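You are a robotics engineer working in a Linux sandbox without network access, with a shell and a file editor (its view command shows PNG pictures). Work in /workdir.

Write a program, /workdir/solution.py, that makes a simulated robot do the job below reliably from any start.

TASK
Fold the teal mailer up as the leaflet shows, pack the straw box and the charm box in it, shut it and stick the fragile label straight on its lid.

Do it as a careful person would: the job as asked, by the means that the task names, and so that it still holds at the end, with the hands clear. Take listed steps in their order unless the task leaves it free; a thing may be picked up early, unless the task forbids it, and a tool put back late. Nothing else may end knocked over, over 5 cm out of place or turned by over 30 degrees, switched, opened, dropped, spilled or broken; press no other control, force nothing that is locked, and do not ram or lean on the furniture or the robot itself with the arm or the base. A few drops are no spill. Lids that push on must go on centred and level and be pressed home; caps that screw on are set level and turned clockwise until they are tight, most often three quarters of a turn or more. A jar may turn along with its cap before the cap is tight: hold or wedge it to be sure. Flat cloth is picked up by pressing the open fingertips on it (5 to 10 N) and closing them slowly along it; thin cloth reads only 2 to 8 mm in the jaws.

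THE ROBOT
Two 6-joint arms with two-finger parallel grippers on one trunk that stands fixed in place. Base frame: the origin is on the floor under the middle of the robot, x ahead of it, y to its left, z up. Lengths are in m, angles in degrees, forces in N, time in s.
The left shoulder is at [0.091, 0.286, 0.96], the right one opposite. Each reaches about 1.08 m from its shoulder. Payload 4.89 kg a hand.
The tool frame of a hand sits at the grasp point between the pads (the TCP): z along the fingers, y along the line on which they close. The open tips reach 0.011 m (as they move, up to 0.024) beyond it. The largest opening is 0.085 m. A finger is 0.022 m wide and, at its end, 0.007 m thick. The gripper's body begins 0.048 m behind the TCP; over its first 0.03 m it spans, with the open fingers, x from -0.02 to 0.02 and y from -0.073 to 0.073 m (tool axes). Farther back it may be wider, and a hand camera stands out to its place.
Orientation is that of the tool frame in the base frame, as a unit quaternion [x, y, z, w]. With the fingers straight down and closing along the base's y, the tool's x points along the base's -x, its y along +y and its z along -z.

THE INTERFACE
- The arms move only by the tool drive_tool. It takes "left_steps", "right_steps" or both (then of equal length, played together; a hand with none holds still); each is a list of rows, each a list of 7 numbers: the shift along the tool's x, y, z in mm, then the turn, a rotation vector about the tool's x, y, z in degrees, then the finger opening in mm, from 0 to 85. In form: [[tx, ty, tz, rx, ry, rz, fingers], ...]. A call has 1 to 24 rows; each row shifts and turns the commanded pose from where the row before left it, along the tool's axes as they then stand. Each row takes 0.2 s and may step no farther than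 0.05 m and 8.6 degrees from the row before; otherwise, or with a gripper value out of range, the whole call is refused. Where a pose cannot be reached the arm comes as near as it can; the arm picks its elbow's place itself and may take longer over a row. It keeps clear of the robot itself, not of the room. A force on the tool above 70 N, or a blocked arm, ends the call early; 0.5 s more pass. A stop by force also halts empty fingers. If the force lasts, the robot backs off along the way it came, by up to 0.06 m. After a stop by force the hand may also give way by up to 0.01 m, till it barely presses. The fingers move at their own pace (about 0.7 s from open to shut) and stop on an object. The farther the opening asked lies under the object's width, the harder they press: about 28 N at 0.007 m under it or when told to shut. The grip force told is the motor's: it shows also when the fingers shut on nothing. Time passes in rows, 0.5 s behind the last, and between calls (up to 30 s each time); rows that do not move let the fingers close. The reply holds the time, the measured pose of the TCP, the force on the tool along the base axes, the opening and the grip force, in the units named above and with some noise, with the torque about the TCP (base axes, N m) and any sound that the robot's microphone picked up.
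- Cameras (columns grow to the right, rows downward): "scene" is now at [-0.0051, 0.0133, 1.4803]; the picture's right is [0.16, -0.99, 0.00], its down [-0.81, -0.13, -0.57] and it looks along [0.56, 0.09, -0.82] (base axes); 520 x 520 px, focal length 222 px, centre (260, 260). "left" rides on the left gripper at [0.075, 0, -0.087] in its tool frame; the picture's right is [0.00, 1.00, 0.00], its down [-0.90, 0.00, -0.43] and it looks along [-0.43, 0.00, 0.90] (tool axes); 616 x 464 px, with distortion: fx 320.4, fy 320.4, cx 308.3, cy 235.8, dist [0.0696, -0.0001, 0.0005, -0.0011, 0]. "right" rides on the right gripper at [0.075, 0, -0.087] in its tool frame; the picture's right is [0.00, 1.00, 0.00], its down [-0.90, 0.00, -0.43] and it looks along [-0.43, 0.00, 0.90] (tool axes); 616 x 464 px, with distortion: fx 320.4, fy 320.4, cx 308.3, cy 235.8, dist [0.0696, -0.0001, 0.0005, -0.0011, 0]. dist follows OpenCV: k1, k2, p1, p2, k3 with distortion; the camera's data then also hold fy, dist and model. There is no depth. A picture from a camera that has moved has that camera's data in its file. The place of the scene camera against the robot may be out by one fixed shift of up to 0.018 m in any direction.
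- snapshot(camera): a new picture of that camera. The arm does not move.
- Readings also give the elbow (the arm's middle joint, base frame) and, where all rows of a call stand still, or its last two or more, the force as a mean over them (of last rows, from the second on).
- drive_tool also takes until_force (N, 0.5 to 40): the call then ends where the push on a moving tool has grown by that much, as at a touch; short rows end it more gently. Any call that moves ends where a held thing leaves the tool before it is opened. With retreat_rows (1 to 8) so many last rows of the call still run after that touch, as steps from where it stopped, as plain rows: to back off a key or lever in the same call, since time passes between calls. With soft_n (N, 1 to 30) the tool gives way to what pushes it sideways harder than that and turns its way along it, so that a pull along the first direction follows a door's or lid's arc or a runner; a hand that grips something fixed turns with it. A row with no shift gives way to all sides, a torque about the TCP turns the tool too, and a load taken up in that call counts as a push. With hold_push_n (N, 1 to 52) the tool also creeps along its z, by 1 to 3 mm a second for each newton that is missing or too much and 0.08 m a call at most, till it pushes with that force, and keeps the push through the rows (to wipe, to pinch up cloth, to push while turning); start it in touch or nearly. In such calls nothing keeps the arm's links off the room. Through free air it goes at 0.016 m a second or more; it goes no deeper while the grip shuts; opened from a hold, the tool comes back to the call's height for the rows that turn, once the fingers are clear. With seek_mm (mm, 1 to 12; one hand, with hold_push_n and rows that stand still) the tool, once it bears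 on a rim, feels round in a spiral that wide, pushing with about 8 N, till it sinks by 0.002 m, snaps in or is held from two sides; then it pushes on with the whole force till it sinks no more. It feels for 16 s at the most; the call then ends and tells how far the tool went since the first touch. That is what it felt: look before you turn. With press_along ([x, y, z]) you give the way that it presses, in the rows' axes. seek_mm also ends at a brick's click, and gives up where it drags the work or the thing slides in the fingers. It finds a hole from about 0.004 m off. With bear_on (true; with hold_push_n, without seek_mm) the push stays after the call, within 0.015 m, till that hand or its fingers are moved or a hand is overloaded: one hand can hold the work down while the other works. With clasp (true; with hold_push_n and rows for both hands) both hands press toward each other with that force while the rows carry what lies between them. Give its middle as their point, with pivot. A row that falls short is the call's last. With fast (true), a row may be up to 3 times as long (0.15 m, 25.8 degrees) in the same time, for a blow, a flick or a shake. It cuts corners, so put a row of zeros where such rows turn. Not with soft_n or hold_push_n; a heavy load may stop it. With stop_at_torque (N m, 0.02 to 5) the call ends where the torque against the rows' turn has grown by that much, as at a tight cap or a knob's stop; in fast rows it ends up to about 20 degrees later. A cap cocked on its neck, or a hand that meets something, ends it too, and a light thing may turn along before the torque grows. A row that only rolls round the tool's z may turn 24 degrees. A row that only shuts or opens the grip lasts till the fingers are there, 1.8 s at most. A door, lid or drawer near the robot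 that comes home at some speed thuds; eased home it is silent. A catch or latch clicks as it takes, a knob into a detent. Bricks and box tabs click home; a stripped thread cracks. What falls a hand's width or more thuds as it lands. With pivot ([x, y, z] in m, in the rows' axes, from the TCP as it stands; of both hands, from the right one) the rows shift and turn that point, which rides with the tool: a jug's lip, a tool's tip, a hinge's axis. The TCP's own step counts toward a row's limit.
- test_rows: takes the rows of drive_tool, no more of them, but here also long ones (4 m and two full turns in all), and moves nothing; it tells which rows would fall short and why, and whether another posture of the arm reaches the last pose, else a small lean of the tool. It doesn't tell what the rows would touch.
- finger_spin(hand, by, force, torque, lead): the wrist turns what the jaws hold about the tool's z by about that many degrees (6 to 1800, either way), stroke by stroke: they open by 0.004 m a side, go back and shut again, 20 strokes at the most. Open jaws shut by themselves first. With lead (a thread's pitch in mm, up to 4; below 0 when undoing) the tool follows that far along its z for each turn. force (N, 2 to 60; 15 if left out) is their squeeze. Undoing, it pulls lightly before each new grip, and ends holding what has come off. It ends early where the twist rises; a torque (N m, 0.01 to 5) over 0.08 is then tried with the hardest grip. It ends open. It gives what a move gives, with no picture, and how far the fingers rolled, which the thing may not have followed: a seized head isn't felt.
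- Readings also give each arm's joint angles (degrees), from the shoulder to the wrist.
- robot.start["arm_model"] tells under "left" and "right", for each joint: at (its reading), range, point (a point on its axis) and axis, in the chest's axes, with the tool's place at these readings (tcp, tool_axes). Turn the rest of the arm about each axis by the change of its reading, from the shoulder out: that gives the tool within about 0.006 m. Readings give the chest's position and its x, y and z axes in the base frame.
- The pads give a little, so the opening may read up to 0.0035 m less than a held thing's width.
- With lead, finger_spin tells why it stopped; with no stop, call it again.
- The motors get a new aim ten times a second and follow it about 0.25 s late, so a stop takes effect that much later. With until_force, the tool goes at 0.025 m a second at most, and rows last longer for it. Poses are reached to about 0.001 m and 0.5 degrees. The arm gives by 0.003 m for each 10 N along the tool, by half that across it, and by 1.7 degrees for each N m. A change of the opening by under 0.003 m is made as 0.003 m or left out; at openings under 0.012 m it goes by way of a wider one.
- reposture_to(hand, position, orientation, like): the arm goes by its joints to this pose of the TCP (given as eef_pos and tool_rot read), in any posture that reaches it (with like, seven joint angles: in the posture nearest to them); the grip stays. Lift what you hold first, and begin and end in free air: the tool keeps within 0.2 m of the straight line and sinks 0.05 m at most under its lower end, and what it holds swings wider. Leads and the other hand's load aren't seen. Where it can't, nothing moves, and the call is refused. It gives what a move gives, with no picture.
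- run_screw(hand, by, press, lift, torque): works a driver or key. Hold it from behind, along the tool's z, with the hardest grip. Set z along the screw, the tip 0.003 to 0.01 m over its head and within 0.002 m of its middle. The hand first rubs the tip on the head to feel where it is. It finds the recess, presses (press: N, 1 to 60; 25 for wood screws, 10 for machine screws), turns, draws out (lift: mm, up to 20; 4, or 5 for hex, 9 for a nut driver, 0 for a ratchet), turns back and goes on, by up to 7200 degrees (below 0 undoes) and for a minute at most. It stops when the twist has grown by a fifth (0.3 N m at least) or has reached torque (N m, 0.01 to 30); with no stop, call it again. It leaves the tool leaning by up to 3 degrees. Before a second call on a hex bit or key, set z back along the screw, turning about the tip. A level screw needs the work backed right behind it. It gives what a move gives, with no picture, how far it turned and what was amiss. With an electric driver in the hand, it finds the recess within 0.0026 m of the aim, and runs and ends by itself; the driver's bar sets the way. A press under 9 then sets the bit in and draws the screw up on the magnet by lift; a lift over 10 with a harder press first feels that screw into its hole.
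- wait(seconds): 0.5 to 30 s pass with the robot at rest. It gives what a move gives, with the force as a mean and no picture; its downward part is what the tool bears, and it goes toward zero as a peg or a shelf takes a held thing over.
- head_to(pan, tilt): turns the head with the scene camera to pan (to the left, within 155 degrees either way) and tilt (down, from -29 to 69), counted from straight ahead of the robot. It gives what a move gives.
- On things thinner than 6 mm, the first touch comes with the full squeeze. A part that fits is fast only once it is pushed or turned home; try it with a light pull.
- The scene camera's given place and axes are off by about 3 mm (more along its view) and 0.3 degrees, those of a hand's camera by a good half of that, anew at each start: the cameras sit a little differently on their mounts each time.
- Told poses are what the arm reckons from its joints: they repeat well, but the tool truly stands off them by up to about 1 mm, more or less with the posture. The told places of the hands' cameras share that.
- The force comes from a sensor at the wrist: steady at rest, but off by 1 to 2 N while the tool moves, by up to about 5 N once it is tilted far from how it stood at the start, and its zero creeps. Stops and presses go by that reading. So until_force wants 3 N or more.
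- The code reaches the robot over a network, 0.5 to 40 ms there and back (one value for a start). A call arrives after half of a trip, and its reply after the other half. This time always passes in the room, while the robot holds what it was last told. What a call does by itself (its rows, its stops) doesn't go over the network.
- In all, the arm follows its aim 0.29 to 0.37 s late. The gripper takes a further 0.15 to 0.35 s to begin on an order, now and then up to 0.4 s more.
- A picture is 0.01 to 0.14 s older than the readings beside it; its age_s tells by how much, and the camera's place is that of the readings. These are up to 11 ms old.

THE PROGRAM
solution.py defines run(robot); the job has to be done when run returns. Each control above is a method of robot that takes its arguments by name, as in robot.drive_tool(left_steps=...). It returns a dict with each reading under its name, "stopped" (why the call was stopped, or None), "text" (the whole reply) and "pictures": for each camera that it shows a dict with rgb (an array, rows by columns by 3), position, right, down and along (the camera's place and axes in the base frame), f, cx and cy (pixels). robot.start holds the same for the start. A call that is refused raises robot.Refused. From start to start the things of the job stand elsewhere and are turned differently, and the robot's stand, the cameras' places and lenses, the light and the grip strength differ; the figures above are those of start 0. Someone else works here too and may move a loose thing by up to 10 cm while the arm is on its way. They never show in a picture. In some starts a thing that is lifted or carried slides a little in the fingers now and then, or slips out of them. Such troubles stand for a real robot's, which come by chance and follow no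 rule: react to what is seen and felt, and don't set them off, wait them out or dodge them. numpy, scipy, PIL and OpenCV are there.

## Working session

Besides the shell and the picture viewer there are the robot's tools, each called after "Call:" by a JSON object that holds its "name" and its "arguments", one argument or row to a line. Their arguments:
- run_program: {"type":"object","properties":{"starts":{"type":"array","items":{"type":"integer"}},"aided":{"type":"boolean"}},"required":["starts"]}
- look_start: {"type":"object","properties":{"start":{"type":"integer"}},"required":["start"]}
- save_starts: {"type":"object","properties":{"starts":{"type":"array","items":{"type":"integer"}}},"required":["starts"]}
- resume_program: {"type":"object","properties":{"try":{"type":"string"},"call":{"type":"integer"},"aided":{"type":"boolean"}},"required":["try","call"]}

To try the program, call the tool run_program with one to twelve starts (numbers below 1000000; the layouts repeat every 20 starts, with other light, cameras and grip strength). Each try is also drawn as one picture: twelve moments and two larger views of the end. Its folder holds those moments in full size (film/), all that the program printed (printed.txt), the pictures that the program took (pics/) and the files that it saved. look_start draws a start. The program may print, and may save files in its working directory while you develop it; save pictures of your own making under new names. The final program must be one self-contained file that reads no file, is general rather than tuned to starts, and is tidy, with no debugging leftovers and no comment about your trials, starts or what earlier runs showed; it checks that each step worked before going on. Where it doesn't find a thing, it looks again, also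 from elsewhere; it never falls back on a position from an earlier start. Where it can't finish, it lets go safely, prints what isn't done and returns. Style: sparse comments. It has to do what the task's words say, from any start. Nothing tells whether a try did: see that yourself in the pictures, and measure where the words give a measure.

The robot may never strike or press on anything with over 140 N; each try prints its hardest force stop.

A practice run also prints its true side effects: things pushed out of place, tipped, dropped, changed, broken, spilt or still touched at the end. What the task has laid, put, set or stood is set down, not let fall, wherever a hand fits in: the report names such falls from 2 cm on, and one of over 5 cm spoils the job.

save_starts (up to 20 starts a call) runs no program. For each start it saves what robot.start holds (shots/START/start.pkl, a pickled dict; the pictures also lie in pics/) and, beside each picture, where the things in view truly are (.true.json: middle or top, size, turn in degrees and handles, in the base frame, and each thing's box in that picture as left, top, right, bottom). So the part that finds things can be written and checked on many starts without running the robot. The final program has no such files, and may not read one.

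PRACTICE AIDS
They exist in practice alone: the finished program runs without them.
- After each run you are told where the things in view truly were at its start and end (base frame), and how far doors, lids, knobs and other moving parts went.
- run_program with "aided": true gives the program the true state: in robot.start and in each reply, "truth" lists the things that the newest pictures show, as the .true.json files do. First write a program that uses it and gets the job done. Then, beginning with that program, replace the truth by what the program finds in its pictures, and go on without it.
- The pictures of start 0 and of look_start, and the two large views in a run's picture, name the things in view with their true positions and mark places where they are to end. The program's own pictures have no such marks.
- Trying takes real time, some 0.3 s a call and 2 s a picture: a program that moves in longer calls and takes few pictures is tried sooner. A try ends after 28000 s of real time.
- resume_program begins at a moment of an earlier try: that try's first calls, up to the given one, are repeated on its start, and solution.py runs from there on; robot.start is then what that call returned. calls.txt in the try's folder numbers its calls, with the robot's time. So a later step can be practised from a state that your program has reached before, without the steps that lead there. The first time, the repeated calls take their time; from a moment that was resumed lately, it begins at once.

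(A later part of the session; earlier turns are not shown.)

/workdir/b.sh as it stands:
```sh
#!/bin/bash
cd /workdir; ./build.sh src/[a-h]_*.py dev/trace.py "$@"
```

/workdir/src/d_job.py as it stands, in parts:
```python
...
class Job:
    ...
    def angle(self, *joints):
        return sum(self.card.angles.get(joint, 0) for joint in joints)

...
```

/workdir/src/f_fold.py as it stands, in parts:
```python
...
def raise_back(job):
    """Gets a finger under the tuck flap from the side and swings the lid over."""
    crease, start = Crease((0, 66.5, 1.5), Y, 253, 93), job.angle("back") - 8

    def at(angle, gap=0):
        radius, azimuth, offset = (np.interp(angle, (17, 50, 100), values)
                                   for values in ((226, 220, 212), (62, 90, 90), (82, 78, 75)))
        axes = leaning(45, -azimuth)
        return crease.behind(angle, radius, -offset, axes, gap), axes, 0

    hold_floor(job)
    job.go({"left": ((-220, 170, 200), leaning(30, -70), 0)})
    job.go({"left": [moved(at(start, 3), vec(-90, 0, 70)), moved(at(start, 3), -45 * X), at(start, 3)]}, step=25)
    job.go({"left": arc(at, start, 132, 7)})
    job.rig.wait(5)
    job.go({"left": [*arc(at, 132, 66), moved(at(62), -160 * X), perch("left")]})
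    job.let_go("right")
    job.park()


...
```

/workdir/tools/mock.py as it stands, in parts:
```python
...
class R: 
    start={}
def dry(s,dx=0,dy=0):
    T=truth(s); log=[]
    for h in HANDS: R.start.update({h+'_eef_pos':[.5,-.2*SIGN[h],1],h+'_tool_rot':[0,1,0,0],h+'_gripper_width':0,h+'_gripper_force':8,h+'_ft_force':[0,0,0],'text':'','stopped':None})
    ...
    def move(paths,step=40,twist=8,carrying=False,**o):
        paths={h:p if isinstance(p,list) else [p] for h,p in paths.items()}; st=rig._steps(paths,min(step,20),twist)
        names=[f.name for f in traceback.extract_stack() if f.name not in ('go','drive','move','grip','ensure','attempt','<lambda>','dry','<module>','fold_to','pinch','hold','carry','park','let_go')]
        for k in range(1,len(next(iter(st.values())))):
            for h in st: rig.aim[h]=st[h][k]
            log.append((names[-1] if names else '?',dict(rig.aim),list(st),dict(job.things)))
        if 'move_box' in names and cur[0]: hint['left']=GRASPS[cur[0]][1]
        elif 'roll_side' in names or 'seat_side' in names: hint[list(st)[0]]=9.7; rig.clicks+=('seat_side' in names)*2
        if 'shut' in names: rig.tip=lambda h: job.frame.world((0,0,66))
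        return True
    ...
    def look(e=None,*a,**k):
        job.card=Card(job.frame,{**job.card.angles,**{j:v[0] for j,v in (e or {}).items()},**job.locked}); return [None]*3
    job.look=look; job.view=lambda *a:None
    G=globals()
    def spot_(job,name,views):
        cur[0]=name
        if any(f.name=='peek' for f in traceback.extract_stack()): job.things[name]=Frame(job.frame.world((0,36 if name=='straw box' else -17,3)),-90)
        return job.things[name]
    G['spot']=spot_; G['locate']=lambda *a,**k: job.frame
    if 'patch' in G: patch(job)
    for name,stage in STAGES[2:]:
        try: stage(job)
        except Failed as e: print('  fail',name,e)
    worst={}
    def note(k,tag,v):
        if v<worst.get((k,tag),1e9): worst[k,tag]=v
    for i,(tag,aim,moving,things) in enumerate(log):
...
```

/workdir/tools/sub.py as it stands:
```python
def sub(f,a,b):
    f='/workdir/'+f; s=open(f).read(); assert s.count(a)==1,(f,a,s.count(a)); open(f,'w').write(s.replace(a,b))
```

```bash
cd /workdir; python3 - <<'E'
exec(open('tools/sub.py').read())
sub('src/f_fold.py','''Y, 253, 93), job.angle("back") - 8

    def at(angle, gap=0):
        radius, azimuth, offset = (np.interp(angle, (17, 50, 100), values)
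                                   for values in ((226, 220, 212), (62, 90, 90), (82, 78, 75)))''','''Y, 253, 93), job.angle("back") - 5

    def at(angle, gap=0):
        radius, azimuth, offset = (np.interp(angle, (20, 50, 100), values)
                                   for values in ((229, 220, 212), (77, 90, 90), (82, 78, 75)))''')
E
time python3 tools/mock.py 2>&1 | cut -c1-200; ./b.sh
```

```text
Traceback (most recent call last):
  File "/workdir/tools/mock.py", line 75, in <module>
    w,worst=dry(s)
            ~~~^^^
  File "/workdir/tools/mock.py", line 56, in dry
    try: stage(job)
         ~~~~~^^^^^
  File "h_main.py", line 105, in shut_lid
  File "h_main.py", line 97, in lid_stands_open
AttributeError: 'NoneType' object has no attribute 'project'
real	0m0.964s
user	0m1.080s
sys	0m0.078s
```

```bash
cd /workdir; sed -i "s/G\['spot'\]=spot_;/G['spot']=spot_; G['lid_stands_open']=lambda job: False;/" tools/mock.py; time python3 tools/mock.py 2>&1 | cut -c1-200
```

```text
Traceback (most recent call last):
  File "d_job.py", line 147, in attempt
  File "g_pack.py", line 207, in stick_label
  File "g_pack.py", line 160, in peel
Failed: the jaws hold more than the label

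During handling of the above exception, another exception occurred:

Traceback (most recent call last):
  File "/workdir/tools/mock.py", line 75, in <module>
    w,worst=dry(s)
            ~~~^^^
  File "/workdir/tools/mock.py", line 56, in dry
    try: stage(job)
         ~~~~~^^^^^
  File "h_main.py", line 115, in label_lid
  File "d_job.py", line 148, in attempt
AttributeError: type object 'R' has no attribute 'Refused'
real	0m1.108s
user	0m1.215s
sys	0m0.099s
```

```bash
cd /workdir; python3 - <<'E'
exec(open('tools/sub.py').read())
sub('tools/mock.py','''    start={}
''','''    start={}
    class Refused(Exception): pass
''')
sub('tools/mock.py',"        if 'shut' in names: rig","        if 'peel' in names: hint['right']=0.5\n        if 'shut' in names: rig")
sub('tools/mock.py',"G['lid_stands_open']=lambda job: False;","G['lid_stands_open']=lambda job: False; G['line_up']=lambda job: job.frame; G['label_on_lid']=lambda job: job.frame;")
E
time python3 tools/mock.py 2>&1 | cut -c1-200
```

```text
0 [675. 117.] roll fold_back 9; feeder pry 24
1 [525.  71.] 
2 [675.  60.] 
3 [525. -49.] feeder fold_ear 24; feeder pry 18
4 [575. -39.] 
5 [625.  44.] 
6 [475.  16.] 
7 [625. -42.] 
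8 [625.  32.] 
9 [625.   0.] 
10 [525.  58.] feeder pry 12
11 [525. -88.] feeder fold_back 23; feeder pry 24; feeder roll_side 25
12 [575. -52.] 
13 [575. -36.] 
14 [625. -99.] feeder pry 16
15 [625.  19.] 
16 [625. -66.] feeder pry 25
17 [675.  53.] feeder fold_back 25
18 [625. -97.] reach peel 15
19 [575.   1.] 
real	0m50.296s
user	0m50.384s
sys	0m0.107s
```

Call:
{"name": "run_program", "arguments": {
  "starts": [103,104,105,106,107,108,109,110,111,112,113,115],
  "aided": true
}}

```text
start 103: the program ran to its end; ended at 664 s after 331 calls; force stops 0; side effects: none; picture: runs/093_start103/film.png
truly, at the start (base frame, m): teal mailer middle [0.591, 0.001, 0.741], turned -119.0 degrees; straw box middle [0.566, 0.287, 0.749], turned -103.0 degrees; teal mailer inside top [0.594, -0.001, 0.743], turned -119.0 degrees; charm box middle [0.653, 0.298, 0.75], turned -100.0 degrees; fragile label middle [0.638, -0.398, 0.815], turned -97.0 degrees; teal mailer right lid wing middle [0.706, -0.2, 0.741], turned to 0.0 degrees (shut 90.0, open 0.0); label feeder middle [0.676, -0.403, 0.777], turned -97.0 degrees; teal mailer right back ear middle [0.612, -0.164, 0.741], turned to 0.0 degrees (shut 90.0, open 0.0); teal t-shirt middle [0.803, 0.489, 0.772], its own corners (two of the hem, then the upper outer ends) [[0.724, 0.485, 0.741], [0.796, 0.493, 0.741], [0.852, 0.391, 0.741], [0.748, 0.566, 0.741]], the middle of its top edge [0.887, 0.466, 0.745], 20% lying open; teal mailer lid middle [0.763, -0.093, 0.741], turned to 0.0 degrees (shut 90.0, open 0.0); teal mailer right wall top middle [0.506, -0.154, 0.741], turned to 0.0 degrees (shut 90.0, open 0.0); teal mailer right outer wall middle [0.523, -0.123, 0.741], turned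 to 0.0 degrees (shut 90.0, open 0.0); teal mailer right inner wall middle [0.489, -0.185, 0.741], turned to 0.0 degrees (shut 90.0, open 0.0); teal mailer back wall middle [0.678, -0.047, 0.741], turned to -0.0 degrees (shut 90.0, open 0.0); teal mailer tuck flap middle [0.845, -0.138, 0.741], turned to -0.0 degrees (shut 90.0, open 0.0); teal mailer left inner wall middle [0.693, 0.187, 0.741], turned to 0.0 degrees (shut 90.0, open 0.0)
truly, at the end (base frame, m): fragile label middle [0.531, -0.079, 0.806], turned -91.0 degrees; teal mailer right wall top middle [0.53, -0.166, 0.806], turned to 93.5 degrees (shut 90.0, open 0.0); teal mailer left wall top middle [0.532, 0.044, 0.806], turned to 92.7 degrees (shut 90.0, open 0.0); teal mailer right outer wall middle [0.53, -0.17, 0.774], turned to 89.6 degrees (shut 90.0, open 0.0); teal mailer left outer wall middle [0.532, 0.048, 0.774], turned to 89.6 degrees (shut 90.0, open 0.0); teal mailer right lid wing middle [0.531, -0.154, 0.78], turned to 98.5 degrees (shut 90.0, open 0.0); teal mailer right inner wall middle [0.531, -0.162, 0.774], turned to 85.9 degrees (shut 90.0, open 0.0); teal mailer left lid wing middle [0.532, 0.032, 0.78], turned to 99.6 degrees (shut 90.0, open 0.0); teal mailer left inner wall middle [0.532, 0.04, 0.774], turned to 86.7 degrees (shut 90.0, open 0.0); teal mailer lid middle [0.532, -0.061, 0.804], turned to 91.5 degrees (shut 90.0, open 0.0); teal mailer front wall middle [0.465, -0.061, 0.774], turned to 89.6 degrees (shut 90.0, open 0.0); teal mailer tuck flap middle [0.468, -0.061, 0.773], turned to 88.1 degrees (shut 90.0, open 0.0); label feeder middle [0.676, -0.403, 0.777], turned -97.0 degrees; teal mailer back wall middle [0.597, -0.061, 0.774], turned to 90.6 degrees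 (shut 90.0, open 0.0)
truly, parts that move: teal mailer right lid wing turns from 90 (shut) to 0 (open) degrees: 0 at the start, 0 to 167.5 on the way, 98.5 at the end; teal mailer right back ear turns from 90 (shut) to 0 (open) degrees: 0 at the start, -62.3 to 166.6 on the way, 89.6 at the end; teal mailer lid turns from 90 (shut) to 0 (open) degrees: 0 at the start, -2.5 to 91.5 on the way, 91.5 at the end; teal mailer right wall top turns from 90 (shut) to 0 (open) degrees: 0 at the start, -0.3 to 98.5 on the way, 93.5 at the end; teal mailer right outer wall turns from 90 (shut) to 0 (open) degrees: 0 at the start, 0 to 90.5 on the way, 89.6 at the end; teal mailer right inner wall turns from 90 (shut) to 0 (open) degrees: 0 at the start, 0 to 109.6 on the way, 85.9 at the end; teal mailer back wall turns from 90 (shut) to 0 (open) degrees: -0 at the start, -0 to 157.5 on the way, 90.6 at the end; teal mailer tuck flap turns from 90 (shut) to 0 (open) degrees: -0 at the start, -0.5 to 113.5 on the way, 88.1 at the end

start 104: the program ran to its end; ended at 685 s after 350 calls; force stops 1, the hardest at 70 N; side effects: none; picture: runs/093_start104/film.png
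truly, at the start (base frame, m): teal mailer middle [0.634, 0.023, 0.741], turned -63.0 degrees; straw box middle [0.635, 0.314, 0.749], turned -94.0 degrees; teal mailer inside top [0.637, 0.025, 0.743], turned -63.0 degrees; charm box middle [0.715, 0.318, 0.75], turned -95.0 degrees; fragile label middle [0.678, -0.409, 0.815], turned -104.0 degrees; teal mailer left inner wall middle [0.536, 0.211, 0.741], turned to 0.0 degrees (shut 90.0, open 0.0); teal mailer left wall top middle [0.552, 0.18, 0.741], turned to 0.0 degrees (shut 90.0, open 0.0); teal mailer left back ear middle [0.658, 0.188, 0.741], turned to 0.0 degrees (shut 90.0, open 0.0); teal mailer left outer wall middle [0.569, 0.148, 0.741], turned to 0.0 degrees (shut 90.0, open 0.0); teal mailer left lid wing middle [0.753, 0.222, 0.741], turned to 0.0 degrees (shut 90.0, open 0.0); teal mailer right front ear middle [0.609, -0.142, 0.741], turned to -0.0 degrees (shut 90.0, open 0.0); teal mailer front wall middle [0.546, -0.022, 0.741], turned to 0.0 degrees (shut 90.0, open 0.0); teal mailer left front ear middle [0.485, 0.098, 0.741], turned to -0.0 degrees (shut 90.0, open 0.0); teal mailer right outer wall middle [0.699, -0.102, 0.741], turned to 0.0 degrees (shut 90.0, open 0.0); teal mailer right wall top middle [0.715, -0.134, 0.741], turned to 0.0 degrees (shut 90.0, open 0.0); teal mailer right inner wall middle [0.731, -0.165, 0.741], turned to 0.0 degrees (shut 90.0, open 0.0)
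truly, at the end (base frame, m): fragile label middle [0.568, -0.067, 0.806], turned -87.0 degrees; teal mailer left wall top middle [0.561, 0.056, 0.806], turned to 92.1 degrees (shut 90.0, open 0.0); teal mailer right wall top middle [0.576, -0.154, 0.807], turned to 84.7 degrees (shut 90.0, open 0.0); teal mailer left outer wall middle [0.561, 0.059, 0.774], turned to 89.6 degrees (shut 90.0, open 0.0); teal mailer right outer wall middle [0.576, -0.157, 0.774], turned to 89.6 degrees (shut 90.0, open 0.0); teal mailer left lid wing middle [0.562, 0.044, 0.78], turned to 98.1 degrees (shut 90.0, open 0.0); teal mailer left inner wall middle [0.561, 0.052, 0.774], turned to 87.2 degrees (shut 90.0, open 0.0); teal mailer right inner wall middle [0.575, -0.15, 0.775], turned to 94.6 degrees (shut 90.0, open 0.0); teal mailer right lid wing middle [0.575, -0.142, 0.78], turned to 99.6 degrees (shut 90.0, open 0.0); teal mailer lid middle [0.569, -0.049, 0.804], turned to 91.5 degrees (shut 90.0, open 0.0); teal mailer front wall middle [0.502, -0.054, 0.774], turned to 89.4 degrees (shut 90.0, open 0.0); teal mailer tuck flap middle [0.505, -0.053, 0.773], turned to 88.1 degrees (shut 90.0, open 0.0); label feeder middle [0.715, -0.418, 0.777], turned -104.0 degrees; teal mailer back wall middle [0.634, -0.044, 0.774], turned to 90.6 degrees (shut 90.0, open 0.0)
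truly, parts that move: teal mailer left inner wall turns from 90 (shut) to 0 (open) degrees: 0 at the start, 0 to 108.6 on the way, 87.2 at the end; teal mailer left wall top turns from 90 (shut) to 0 (open) degrees: 0 at the start, 0 to 97.8 on the way, 92.1 at the end; teal mailer left back ear turns from 90 (shut) to 0 (open) degrees: 0 at the start, -58.2 to 166.1 on the way, 89.6 at the end; teal mailer left outer wall turns from 90 (shut) to 0 (open) degrees: 0 at the start, -0.1 to 90.6 on the way, 89.6 at the end; teal mailer left lid wing turns from 90 (shut) to 0 (open) degrees: 0 at the start, 0 to 166.6 on the way, 98.1 at the end; teal mailer right front ear turns from 90 (shut) to 0 (open) degrees: -0 at the start, -5.9 to 163.1 on the way, 89.6 at the end; teal mailer front wall turns from 90 (shut) to 0 (open) degrees: 0 at the start, 0 to 137.7 on the way, 89.4 at the end; teal mailer left front ear turns from 90 (shut) to 0 (open) degrees: -0 at the start, -5.9 to 165.9 on the way, 89.6 at the end

start 105: the program ran to its end; ended at 711 s after 355 calls; force stops 0; side effects: none; picture: runs/093_start105/film.png
truly, at the start (base frame, m): teal mailer middle [0.706, 0.031, 0.741], turned -64.0 degrees; straw box middle [0.68, 0.402, 0.749], turned -81.0 degrees; teal mailer inside top [0.71, 0.033, 0.743], turned -64.0 degrees; charm box middle [0.793, 0.376, 0.75], turned -118.0 degrees; fragile label middle [0.747, -0.333, 0.815], turned -86.0 degrees; teal mailer right front ear middle [0.677, -0.133, 0.741], turned to -0.0 degrees (shut 90.0, open 0.0); label feeder middle [0.785, -0.33, 0.777], turned -86.0 degrees; teal mailer right inner wall middle [0.799, -0.16, 0.741], turned to 0.0 degrees (shut 90.0, open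 0.0); teal mailer right wall top middle [0.783, -0.128, 0.741], turned to 0.0 degrees (shut 90.0, open 0.0); teal mailer right outer wall middle [0.768, -0.096, 0.741], turned to 0.0 degrees (shut 90.0, open 0.0); teal mailer front wall middle [0.617, -0.012, 0.741], turned to 0.0 degrees (shut 90.0, open 0.0); teal mailer left inner wall middle [0.613, 0.222, 0.741], turned to 0.0 degrees (shut 90.0, open 0.0); teal mailer left wall top middle [0.629, 0.19, 0.741], turned to 0.0 degrees (shut 90.0, open 0.0); teal mailer left front ear middle [0.559, 0.11, 0.741], turned to -0.0 degrees (shut 90.0, open 0.0); teal mailer left outer wall middle [0.644, 0.158, 0.741], turned to 0.0 degrees (shut 90.0, open 0.0); teal mailer right back ear middle [0.853, -0.048, 0.741], turned to 0.0 degrees (shut 90.0, open 0.0)
truly, at the end (base frame, m): fragile label middle [0.619, 0.017, 0.806], turned -89.0 degrees; teal mailer right wall top middle [0.622, -0.069, 0.806], turned to 93.4 degrees (shut 90.0, open 0.0); teal mailer left wall top middle [0.615, 0.141, 0.806], turned to 92.8 degrees (shut 90.0, open 0.0); teal mailer right outer wall middle [0.622, -0.073, 0.774], turned to 89.6 degrees (shut 90.0, open 0.0); teal mailer left outer wall middle [0.615, 0.144, 0.774], turned to 89.6 degrees (shut 90.0, open 0.0); teal mailer right lid wing middle [0.622, -0.057, 0.78], turned to 99.7 degrees (shut 90.0, open 0.0); teal mailer right inner wall middle [0.622, -0.066, 0.774], turned to 86.0 degrees (shut 90.0, open 0.0); teal mailer left lid wing middle [0.616, 0.13, 0.78], turned to 97.3 degrees (shut 90.0, open 0.0); teal mailer left inner wall middle [0.615, 0.137, 0.774], turned to 86.6 degrees (shut 90.0, open 0.0); teal mailer lid middle [0.619, 0.036, 0.804], turned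 to 91.5 degrees (shut 90.0, open 0.0); teal mailer front wall middle [0.551, 0.034, 0.774], turned to 89.4 degrees (shut 90.0, open 0.0); teal mailer tuck flap middle [0.555, 0.034, 0.773], turned to 88.1 degrees (shut 90.0, open 0.0); teal mailer back wall middle [0.684, 0.038, 0.774], turned to 90.6 degrees (shut 90.0, open 0.0); label feeder middle [0.785, -0.33, 0.777], turned -86.0 degrees
truly, parts that move: teal mailer right front ear turns from 90 (shut) to 0 (open) degrees: -0 at the start, -7.5 to 164.3 on the way, 89.6 at the end; teal mailer right inner wall turns from 90 (shut) to 0 (open) degrees: 0 at the start, 0 to 110.5 on the way, 86 at the end; teal mailer right wall top turns from 90 (shut) to 0 (open) degrees: 0 at the start, -0.2 to 98.8 on the way, 93.4 at the end; teal mailer right outer wall turns from 90 (shut) to 0 (open) degrees: 0 at the start, 0 to 90.5 on the way, 89.6 at the end; teal mailer front wall turns from 90 (shut) to 0 (open) degrees: 0 at the start, 0 to 138.5 on the way, 89.4 at the end; teal mailer left inner wall turns from 90 (shut) to 0 (open) degrees: 0 at the start, 0 to 109.2 on the way, 86.6 at the end; teal mailer left wall top turns from 90 (shut) to 0 (open) degrees: 0 at the start, 0 to 98.7 on the way, 92.8 at the end; teal mailer left front ear turns from 90 (shut) to 0 (open) degrees: -0 at the start, -7.5 to 163 on the way, 89.6 at the end

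start 106: the program ran to its end; ended at 675 s after 342 calls; force stops 0; side effects: none; picture: runs/093_start106/film.png
truly, at the start (base frame, m): teal mailer middle [0.547, -0.01, 0.741], turned -60.0 degrees; straw box middle [0.523, 0.354, 0.749], turned -92.0 degrees; teal mailer inside top [0.55, -0.008, 0.743], turned -60.0 degrees; charm box middle [0.628, 0.352, 0.75], turned -81.0 degrees; fragile label middle [0.578, -0.358, 0.815], turned -76.0 degrees; teal mailer right front ear middle [0.529, -0.176, 0.741], turned to -0.0 degrees (shut 90.0, open 0.0); teal mailer right outer wall middle [0.617, -0.132, 0.741], turned to 0.0 degrees (shut 90.0, open 0.0); teal mailer right wall top middle [0.635, -0.163, 0.741], turned to 0.0 degrees (shut 90.0, open 0.0); teal mailer front wall middle [0.461, -0.059, 0.741], turned to 0.0 degrees (shut 90.0, open 0.0); teal mailer right inner wall middle [0.652, -0.194, 0.741], turned to 0.0 degrees (shut 90.0, open 0.0); teal mailer right back ear middle [0.699, -0.078, 0.741], turned to 0.0 degrees (shut 90.0, open 0.0); teal mailer back wall middle [0.633, 0.04, 0.741], turned to -0.0 degrees (shut 90.0, open 0.0); label feeder middle [0.615, -0.349, 0.777], turned -76.0 degrees; teal t-shirt middle [0.753, 0.539, 0.772], its own corners (two of the hem, then the upper outer ends) [[0.674, 0.535, 0.741], [0.746, 0.543, 0.741], [0.802, 0.441, 0.741], [0.698, 0.616, 0.741]], the middle of its top edge [0.837, 0.516, 0.745], 20% lying open; teal mailer left front ear middle [0.395, 0.058, 0.741], turned to -0.0 degrees (shut 90.0, open 0.0); teal mailer left outer wall middle [0.476, 0.112, 0.741], turned to 0.0 degrees (shut 90.0, open 0.0)
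truly, at the end (base frame, m): fragile label middle [0.468, -0.001, 0.806], turned -86.0 degrees; teal mailer right wall top middle [0.474, -0.088, 0.806], turned to 93.0 degrees (shut 90.0, open 0.0); teal mailer left wall top middle [0.459, 0.122, 0.806], turned to 92.6 degrees (shut 90.0, open 0.0); teal mailer right outer wall middle [0.475, -0.091, 0.774], turned to 89.6 degrees (shut 90.0, open 0.0); teal mailer left outer wall middle [0.459, 0.125, 0.774], turned to 89.6 degrees (shut 90.0, open 0.0); teal mailer right lid wing middle [0.474, -0.076, 0.78], turned to 98.6 degrees (shut 90.0, open 0.0); teal mailer left lid wing middle [0.46, 0.11, 0.78], turned to 99.1 degrees (shut 90.0, open 0.0); teal mailer right inner wall middle [0.474, -0.084, 0.774], turned to 86.4 degrees (shut 90.0, open 0.0); teal mailer left inner wall middle [0.459, 0.118, 0.774], turned to 86.8 degrees (shut 90.0, open 0.0); teal mailer lid middle [0.468, 0.017, 0.804], turned to 91.5 degrees (shut 90.0, open 0.0); teal mailer front wall middle [0.4, 0.012, 0.774], turned to 89.4 degrees (shut 90.0, open 0.0); teal mailer tuck flap middle [0.403, 0.013, 0.773], turned to 88.1 degrees (shut 90.0, open 0.0); label feeder middle [0.615, -0.349, 0.777], turned -76.0 degrees; teal mailer back wall middle [0.533, 0.022, 0.774], turned to 90.6 degrees (shut 90.0, open 0.0)
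truly, parts that move: teal mailer right front ear turns from 90 (shut) to 0 (open) degrees: -0 at the start, -7.5 to 165.7 on the way, 89.6 at the end; teal mailer right outer wall turns from 90 (shut) to 0 (open) degrees: 0 at the start, -0.1 to 90.5 on the way, 89.6 at the end; teal mailer right wall top turns from 90 (shut) to 0 (open) degrees: 0 at the start, -0.3 to 98.8 on the way, 93 at the end; teal mailer front wall turns from 90 (shut) to 0 (open) degrees: 0 at the start, 0 to 138.5 on the way, 89.4 at the end; teal mailer right inner wall turns from 90 (shut) to 0 (open) degrees: 0 at the start, 0 to 109.8 on the way, 86.4 at the end; teal mailer right back ear turns from 90 (shut) to 0 (open) degrees: 0 at the start, -61.2 to 166.1 on the way, 89.6 at the end; teal mailer back wall turns from 90 (shut) to 0 (open) degrees: -0 at the start, -0 to 157.2 on the way, 90.6 at the end; teal mailer left front ear turns from 90 (shut) to 0 (open) degrees: -0 at the start, -7.5 to 164.4 on the way, 89.6 at the end

start 107: the program ran to its end; ended at 689 s after 336 calls; force stops 0; side effects: none; picture: runs/093_start107/film.png
truly, at the start (base frame, m): teal mailer middle [0.768, -0.139, 0.741], turned -23.0 degrees; straw box middle [0.66, 0.31, 0.749], turned -90.0 degrees; teal mailer inside top [0.77, -0.135, 0.743], turned -23.0 degrees; charm box middle [0.77, 0.29, 0.75], turned -90.0 degrees; fragile label middle [0.722, -0.41, 0.815], turned -90.0 degrees; teal mailer left front ear middle [0.606, -0.177, 0.741], turned to -0.0 degrees (shut 90.0, open 0.0); teal mailer left inner wall middle [0.573, -0.056, 0.741], turned to 0.0 degrees (shut 90.0, open 0.0); teal mailer left wall top middle [0.605, -0.07, 0.741], turned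 to 0.0 degrees (shut 90.0, open 0.0); teal mailer left outer wall middle [0.638, -0.084, 0.741], turned to 0.0 degrees (shut 90.0, open 0.0); teal mailer front wall middle [0.73, -0.23, 0.741], turned to 0.0 degrees (shut 90.0, open 0.0); teal mailer left lid wing middle [0.733, 0.09, 0.741], turned to 0.0 degrees (shut 90.0, open 0.0); teal mailer left back ear middle [0.682, 0.004, 0.741], turned to 0.0 degrees (shut 90.0, open 0.0); label feeder middle [0.76, -0.41, 0.777], turned -90.0 degrees
truly, at the end (base frame, m): fragile label middle [0.619, -0.059, 0.806], turned -87.0 degrees; teal mailer right wall top middle [0.625, -0.147, 0.806], turned to 93.1 degrees (shut 90.0, open 0.0); teal mailer left wall top middle [0.613, 0.063, 0.806], turned to 92.3 degrees (shut 90.0, open 0.0); teal mailer right outer wall middle [0.625, -0.15, 0.774], turned to 89.6 degrees (shut 90.0, open 0.0); teal mailer left outer wall middle [0.612, 0.067, 0.774], turned to 89.6 degrees (shut 90.0, open 0.0); teal mailer right lid wing middle [0.625, -0.134, 0.78], turned to 99.9 degrees (shut 90.0, open 0.0); teal mailer right inner wall middle [0.625, -0.143, 0.774], turned to 86.3 degrees (shut 90.0, open 0.0); teal mailer left lid wing middle [0.614, 0.052, 0.78], turned to 98.2 degrees (shut 90.0, open 0.0); teal mailer left inner wall middle [0.613, 0.06, 0.774], turned to 87.0 degrees (shut 90.0, open 0.0); teal mailer lid middle [0.62, -0.042, 0.804], turned to 91.5 degrees (shut 90.0, open 0.0); teal mailer front wall middle [0.552, -0.046, 0.774], turned to 89.4 degrees (shut 90.0, open 0.0); teal mailer tuck flap middle [0.555, -0.045, 0.773], turned to 88.1 degrees (shut 90.0, open 0.0); teal mailer back wall middle [0.685, -0.038, 0.774], turned to 90.6 degrees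 (shut 90.0, open 0.0); label feeder middle [0.76, -0.41, 0.777], turned -90.0 degrees
truly, parts that move: teal mailer left front ear turns from 90 (shut) to 0 (open) degrees: -0 at the start, -9.9 to 163.2 on the way, 89.6 at the end; teal mailer left inner wall turns from 90 (shut) to 0 (open) degrees: 0 at the start, 0 to 111.6 on the way, 87 at the end; teal mailer left wall top turns from 90 (shut) to 0 (open) degrees: 0 at the start, 0 to 98.1 on the way, 92.3 at the end; teal mailer left outer wall turns from 90 (shut) to 0 (open) degrees: 0 at the start, 0 to 90.5 on the way, 89.6 at the end; teal mailer front wall turns from 90 (shut) to 0 (open) degrees: 0 at the start, 0 to 139.7 on the way, 89.4 at the end; teal mailer left lid wing turns from 90 (shut) to 0 (open) degrees: 0 at the start, 0 to 166.9 on the way, 98.2 at the end; teal mailer left back ear turns from 90 (shut) to 0 (open) degrees: 0 at the start, -55.9 to 165.2 on the way, 89.6 at the end; teal mailer lid turns from 90 (shut) to 0 (open) degrees: 0 at the start, -0.6 to 91.5 on the way, 91.5 at the end

start 108: the program ran to its end; ended at 687 s after 336 calls; force stops 0; side effects: none; picture: runs/093_start108/film.png
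truly, at the start (base frame, m): teal mailer middle [0.696, -0.021, 0.741], turned -52.0 degrees; straw box middle [0.665, 0.379, 0.749], turned -69.0 degrees; teal mailer inside top [0.699, -0.018, 0.743], turned -52.0 degrees; charm box middle [0.787, 0.348, 0.75], turned -104.0 degrees; fragile label middle [0.724, -0.361, 0.815], turned -66.0 degrees; teal mailer front wall middle [0.618, -0.081, 0.741], turned to 0.0 degrees (shut 90.0, open 0.0); teal mailer right front ear middle [0.702, -0.187, 0.741], turned to -0.0 degrees (shut 90.0, open 0.0); teal mailer left front ear middle [0.536, 0.026, 0.741], turned to -0.0 degrees (shut 90.0, open 0.0); teal mailer left inner wall middle [0.566, 0.147, 0.741], turned to 0.0 degrees (shut 90.0, open 0.0); teal mailer right outer wall middle [0.783, -0.132, 0.741], turned to 0.0 degrees (shut 90.0, open 0.0); teal mailer left outer wall middle [0.61, 0.091, 0.741], turned to 0.0 degrees (shut 90.0, open 0.0); teal mailer left wall top middle [0.588, 0.119, 0.741], turned to 0.0 degrees (shut 90.0, open 0.0); label feeder middle [0.759, -0.346, 0.777], turned -66.0 degrees; teal mailer right wall top middle [0.805, -0.16, 0.741], turned to 0.0 degrees (shut 90.0, open 0.0); teal mailer right inner wall middle [0.826, -0.188, 0.741], turned to 0.0 degrees (shut 90.0, open 0.0); teal mailer left back ear middle [0.69, 0.146, 0.741], turned to 0.0 degrees (shut 90.0, open 0.0)
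truly, at the end (base frame, m): fragile label middle [0.639, 0.022, 0.806], turned -88.0 degrees; teal mailer right wall top middle [0.643, -0.066, 0.806], turned to 94.0 degrees (shut 90.0, open 0.0); teal mailer left wall top middle [0.631, 0.144, 0.807], turned to 84.1 degrees (shut 90.0, open 0.0); teal mailer right outer wall middle [0.643, -0.07, 0.774], turned to 89.6 degrees (shut 90.0, open 0.0); teal mailer left outer wall middle [0.631, 0.147, 0.774], turned to 89.6 degrees (shut 90.0, open 0.0); teal mailer right lid wing middle [0.643, -0.054, 0.78], turned to 99.5 degrees (shut 90.0, open 0.0); teal mailer right inner wall middle [0.643, -0.062, 0.774], turned to 85.4 degrees (shut 90.0, open 0.0); teal mailer left inner wall middle [0.631, 0.14, 0.775], turned to 95.2 degrees (shut 90.0, open 0.0); teal mailer left lid wing middle [0.632, 0.132, 0.78], turned to 99.9 degrees (shut 90.0, open 0.0); teal mailer lid middle [0.638, 0.039, 0.804], turned to 91.5 degrees (shut 90.0, open 0.0); teal mailer front wall middle [0.57, 0.035, 0.774], turned to 89.4 degrees (shut 90.0, open 0.0); teal mailer tuck flap middle [0.574, 0.035, 0.773], turned to 88.1 degrees (shut 90.0, open 0.0); label feeder middle [0.759, -0.346, 0.777], turned -66.0 degrees; teal mailer back wall middle [0.703, 0.043, 0.774], turned to 90.6 degrees (shut 90.0, open 0.0)
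truly, parts that move: teal mailer front wall turns from 90 (shut) to 0 (open) degrees: 0 at the start, 0 to 139.8 on the way, 89.4 at the end; teal mailer right front ear turns from 90 (shut) to 0 (open) degrees: -0 at the start, -10.1 to 165.5 on the way, 89.6 at the end; teal mailer left front ear turns from 90 (shut) to 0 (open) degrees: -0 at the start, -10.1 to 162.1 on the way, 89.6 at the end; teal mailer left inner wall turns from 90 (shut) to 0 (open) degrees: 0 at the start, 0 to 130.9 on the way, 95.2 at the end; teal mailer right outer wall turns from 90 (shut) to 0 (open) degrees: 0 at the start, -0.1 to 90.6 on the way, 89.6 at the end; teal mailer left outer wall turns from 90 (shut) to 0 (open) degrees: 0 at the start, -0.1 to 90.5 on the way, 89.6 at the end; teal mailer left wall top turns from 90 (shut) to 0 (open) degrees: 0 at the start, 0 to 87.6 on the way, 84.1 at the end; teal mailer right wall top turns from 90 (shut) to 0 (open) degrees: 0 at the start, -0.3 to 99 on the way, 94 at the end

start 109: the program ran to its end; ended at 767 s after 438 calls; force stops 1, the hardest at 70 N; side effects: none; picture: runs/093_start109/film.png
truly, at the start (base frame, m): teal mailer middle [0.671, 0.025, 0.741], turned -83.0 degrees; straw box middle [0.688, 0.37, 0.749], turned -77.0 degrees; teal mailer inside top [0.675, 0.026, 0.743], turned -83.0 degrees; charm box middle [0.789, 0.32, 0.75], turned -86.0 degrees; fragile label middle [0.742, -0.39, 0.815], turned -83.0 degrees; teal mailer right inner wall middle [0.696, -0.186, 0.741], turned to 0.0 degrees (shut 90.0, open 0.0); teal mailer right wall top middle [0.692, -0.151, 0.741], turned to 0.0 degrees (shut 90.0, open 0.0); teal mailer right outer wall middle [0.687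, -0.115, 0.741], turned to 0.0 degrees (shut 90.0, open 0.0); teal mailer right front ear middle [0.59, -0.12, 0.741], turned to -0.0 degrees (shut 90.0, open 0.0); teal mailer left inner wall middle [0.646, 0.236, 0.741], turned to 0.0 degrees (shut 90.0, open 0.0); teal mailer left wall top middle [0.65, 0.201, 0.741], turned to 0.0 degrees (shut 90.0, open 0.0); teal mailer right back ear middle [0.784, -0.098, 0.741], turned to 0.0 degrees (shut 90.0, open 0.0); teal mailer left outer wall middle [0.655, 0.165, 0.741], turned to 0.0 degrees (shut 90.0, open 0.0); label feeder middle [0.78, -0.386, 0.777], turned -83.0 degrees; teal mailer left front ear middle [0.558, 0.148, 0.741], turned to -0.0 degrees (shut 90.0, open 0.0); teal mailer left back ear middle [0.752, 0.17, 0.741], turned to 0.0 degrees (shut 90.0, open 0.0)
truly, at the end (base frame, m): teal mailer middle [0.638, 0.031, 0.741], turned -92.0 degrees; teal mailer inside top [0.642, 0.031, 0.743], turned -92.0 degrees; charm box middle [0.626, 0.031, 0.753], turned -97.0 degrees; fragile label middle [0.643, -0.08, 0.834], turned 100.0 degrees; teal mailer right lid wing middle [0.635, -0.067, 0.827], turned to 88.8 degrees (shut 90.0, open 0.0); teal mailer left lid wing middle [0.641, 0.125, 0.827], turned to 97.6 degrees (shut 90.0, open 0.0); teal mailer right wall top middle [0.635, -0.073, 0.807], turned to 89.5 degrees (shut 90.0, open 0.0); teal mailer left wall top middle [0.641, 0.136, 0.806], turned to 91.1 degrees (shut 90.0, open 0.0); teal mailer right outer wall middle [0.635, -0.077, 0.774], turned to 90.4 degrees (shut 90.0, open 0.0); teal mailer left outer wall middle [0.641, 0.139, 0.774], turned to 89.6 degrees (shut 90.0, open 0.0); teal mailer tuck flap middle [0.577, 0.033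, 0.869], turned to 66.9 degrees (shut 90.0, open 0.0); teal mailer lid middle [0.654, 0.03, 0.845], turned to 54.6 degrees (shut 90.0, open 0.0); teal mailer front wall middle [0.571, 0.033, 0.774], turned to 89.1 degrees (shut 90.0, open 0.0); teal mailer back wall middle [0.705, 0.029, 0.774], turned to 88.8 degrees (shut 90.0, open 0.0); label feeder middle [0.78, -0.386, 0.777], turned -83.0 degrees
truly, parts that move: teal mailer right inner wall turns from 90 (shut) to 0 (open) degrees: 0 at the start, 0 to 110.5 on the way, 90.2 at the end; teal mailer right wall top turns from 90 (shut) to 0 (open) degrees: 0 at the start, -0.3 to 98.8 on the way, 89.5 at the end; teal mailer right outer wall turns from 90 (shut) to 0 (open) degrees: 0 at the start, -0.1 to 90.6 on the way, 90.4 at the end; teal mailer right front ear turns from 90 (shut) to 0 (open) degrees: -0 at the start, -8.6 to 163.2 on the way, 89.6 at the end; teal mailer left inner wall turns from 90 (shut) to 0 (open) degrees: 0 at the start, 0 to 113.8 on the way, 88.2 at the end; teal mailer left wall top turns from 90 (shut) to 0 (open) degrees: 0 at the start, 0 to 98.8 on the way, 91.1 at the end; teal mailer right back ear turns from 90 (shut) to 0 (open) degrees: 0 at the start, -60.9 to 167.6 on the way, 89.6 at the end; teal mailer left outer wall turns from 90 (shut) to 0 (open) degrees: 0 at the start, 0 to 90.5 on the way, 89.6 at the end
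Stopped: the label is not on the lid (the label was not found). Not done: sticking the label on.

start 110: the program ran to its end; ended at 665 s after 331 calls; force stops 0; side effects: none; picture: runs/093_start110/film.png
truly, at the start (base frame, m): teal mailer middle [0.615, 0.034, 0.741], turned -86.0 degrees; straw box middle [0.575, 0.396, 0.749], turned -69.0 degrees; teal mailer inside top [0.619, 0.034, 0.743], turned -86.0 degrees; charm box middle [0.681, 0.387, 0.75], turned -96.0 degrees; fragile label middle [0.612, -0.296, 0.815], turned -103.0 degrees; teal mailer right front ear middle [0.528, -0.108, 0.741], turned to -0.0 degrees (shut 90.0, open 0.0); teal mailer right outer wall middle [0.626, -0.107, 0.741], turned to 0.0 degrees (shut 90.0, open 0.0); teal mailer right wall top middle [0.629, -0.142, 0.741], turned to 0.0 degrees (shut 90.0, open 0.0); teal mailer front wall middle [0.517, 0.026, 0.741], turned to 0.0 degrees (shut 90.0, open 0.0); teal mailer right inner wall middle [0.631, -0.178, 0.741], turned to 0.0 degrees (shut 90.0, open 0.0); teal mailer right back ear middle [0.723, -0.093, 0.741], turned to 0.0 degrees (shut 90.0, open 0.0); label feeder middle [0.649, -0.305, 0.777], turned -103.0 degrees; teal mailer back wall middle [0.714, 0.042, 0.741], turned to -0.0 degrees (shut 90.0, open 0.0); teal t-shirt middle [0.803, 0.589, 0.772], its own corners (two of the hem, then the upper outer ends) [[0.724, 0.585, 0.741], [0.796, 0.593, 0.741], [0.852, 0.491, 0.741], [0.748, 0.666, 0.741]], the middle of its top edge [0.887, 0.566, 0.745], 20% lying open; teal mailer left inner wall middle [0.599, 0.246, 0.741], turned to 0.0 degrees (shut 90.0, open 0.0); teal mailer left wall top middle [0.602, 0.21, 0.741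], turned to 0.0 degrees (shut 90.0, open 0.0)
truly, at the end (base frame, m): fragile label middle [0.511, 0.047, 0.806], turned -89.0 degrees; teal mailer right wall top middle [0.514, -0.039, 0.806], turned to 93.4 degrees (shut 90.0, open 0.0); teal mailer left wall top middle [0.507, 0.171, 0.806], turned to 92.2 degrees (shut 90.0, open 0.0); teal mailer right outer wall middle [0.514, -0.043, 0.774], turned to 89.6 degrees (shut 90.0, open 0.0); teal mailer left outer wall middle [0.507, 0.174, 0.774], turned to 89.6 degrees (shut 90.0, open 0.0); teal mailer right lid wing middle [0.514, -0.027, 0.78], turned to 99.2 degrees (shut 90.0, open 0.0); teal mailer right inner wall middle [0.514, -0.036, 0.774], turned to 86.0 degrees (shut 90.0, open 0.0); teal mailer left lid wing middle [0.508, 0.159, 0.78], turned to 98.6 degrees (shut 90.0, open 0.0); teal mailer left inner wall middle [0.507, 0.167, 0.774], turned to 87.2 degrees (shut 90.0, open 0.0); teal mailer lid middle [0.512, 0.066, 0.804], turned to 91.5 degrees (shut 90.0, open 0.0); teal mailer front wall middle [0.444, 0.063, 0.774], turned to 89.6 degrees (shut 90.0, open 0.0); teal mailer tuck flap middle [0.447, 0.064, 0.773], turned to 88.1 degrees (shut 90.0, open 0.0); teal mailer back wall middle [0.577, 0.068, 0.774], turned to 90.6 degrees (shut 90.0, open 0.0); label feeder middle [0.649, -0.305, 0.777], turned -103.0 degrees
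truly, parts that move: teal mailer right front ear turns from 90 (shut) to 0 (open) degrees: -0 at the start, -6.4 to 167.4 on the way, 89.6 at the end; teal mailer right outer wall turns from 90 (shut) to 0 (open) degrees: 0 at the start, -0.1 to 90.6 on the way, 89.6 at the end; teal mailer right wall top turns from 90 (shut) to 0 (open) degrees: 0 at the start, -0.3 to 98.4 on the way, 93.4 at the end; teal mailer front wall turns from 90 (shut) to 0 (open) degrees: 0 at the start, -0.1 to 138 on the way, 89.6 at the end; teal mailer right inner wall turns from 90 (shut) to 0 (open) degrees: 0 at the start, 0 to 109.6 on the way, 86 at the end; teal mailer right back ear turns from 90 (shut) to 0 (open) degrees: 0 at the start, -62.7 to 164.8 on the way, 89.6 at the end; teal mailer back wall turns from 90 (shut) to 0 (open) degrees: -0 at the start, -0 to 157.6 on the way, 90.6 at the end; teal mailer left inner wall turns from 90 (shut) to 0 (open) degrees: 0 at the start, 0 to 109.1 on the way, 87.2 at the end

start 111: the program ran to its end; ended at 664 s after 331 calls; force stops 0; side effects: none; picture: runs/093_start111/film.png
truly, at the start (base frame, m): teal mailer middle [0.559, -0.089, 0.741], turned -92.0 degrees; straw box middle [0.583, 0.241, 0.749], turned -104.0 degrees; teal mailer inside top [0.563, -0.089, 0.743], turned -92.0 degrees; charm box middle [0.675, 0.219, 0.75], turned -96.0 degrees; fragile label middle [0.595, -0.451, 0.815], turned -75.0 degrees; label feeder middle [0.632, -0.441, 0.777], turned -75.0 degrees; teal mailer right back ear middle [0.651, -0.227, 0.741], turned to 0.0 degrees (shut 90.0, open 0.0); teal mailer right inner wall middle [0.55, -0.301, 0.741], turned to 0.0 degrees (shut 90.0, open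 0.0); teal mailer right wall top middle [0.551, -0.265, 0.741], turned to 0.0 degrees (shut 90.0, open 0.0); teal mailer right outer wall middle [0.553, -0.229, 0.741], turned to 0.0 degrees (shut 90.0, open 0.0); teal mailer right lid wing middle [0.751, -0.218, 0.741], turned to 0.0 degrees (shut 90.0, open 0.0); teal t-shirt middle [0.803, 0.439, 0.772], its own corners (two of the hem, then the upper outer ends) [[0.724, 0.435, 0.741], [0.796, 0.443, 0.741], [0.852, 0.341, 0.741], [0.748, 0.516, 0.741]], the middle of its top edge [0.887, 0.416, 0.745], 20% lying open; teal mailer left inner wall middle [0.567, 0.123, 0.741], turned to 0.0 degrees (shut 90.0, open 0.0); teal mailer left wall top middle [0.566, 0.088, 0.741], turned to 0.0 degrees (shut 90.0, open 0.0); teal mailer left back ear middle [0.662, 0.042, 0.741], turned to 0.0 degrees (shut 90.0, open 0.0); teal mailer back wall middle [0.658, -0.093, 0.741], turned to -0.0 degrees (shut 90.0, open 0.0)
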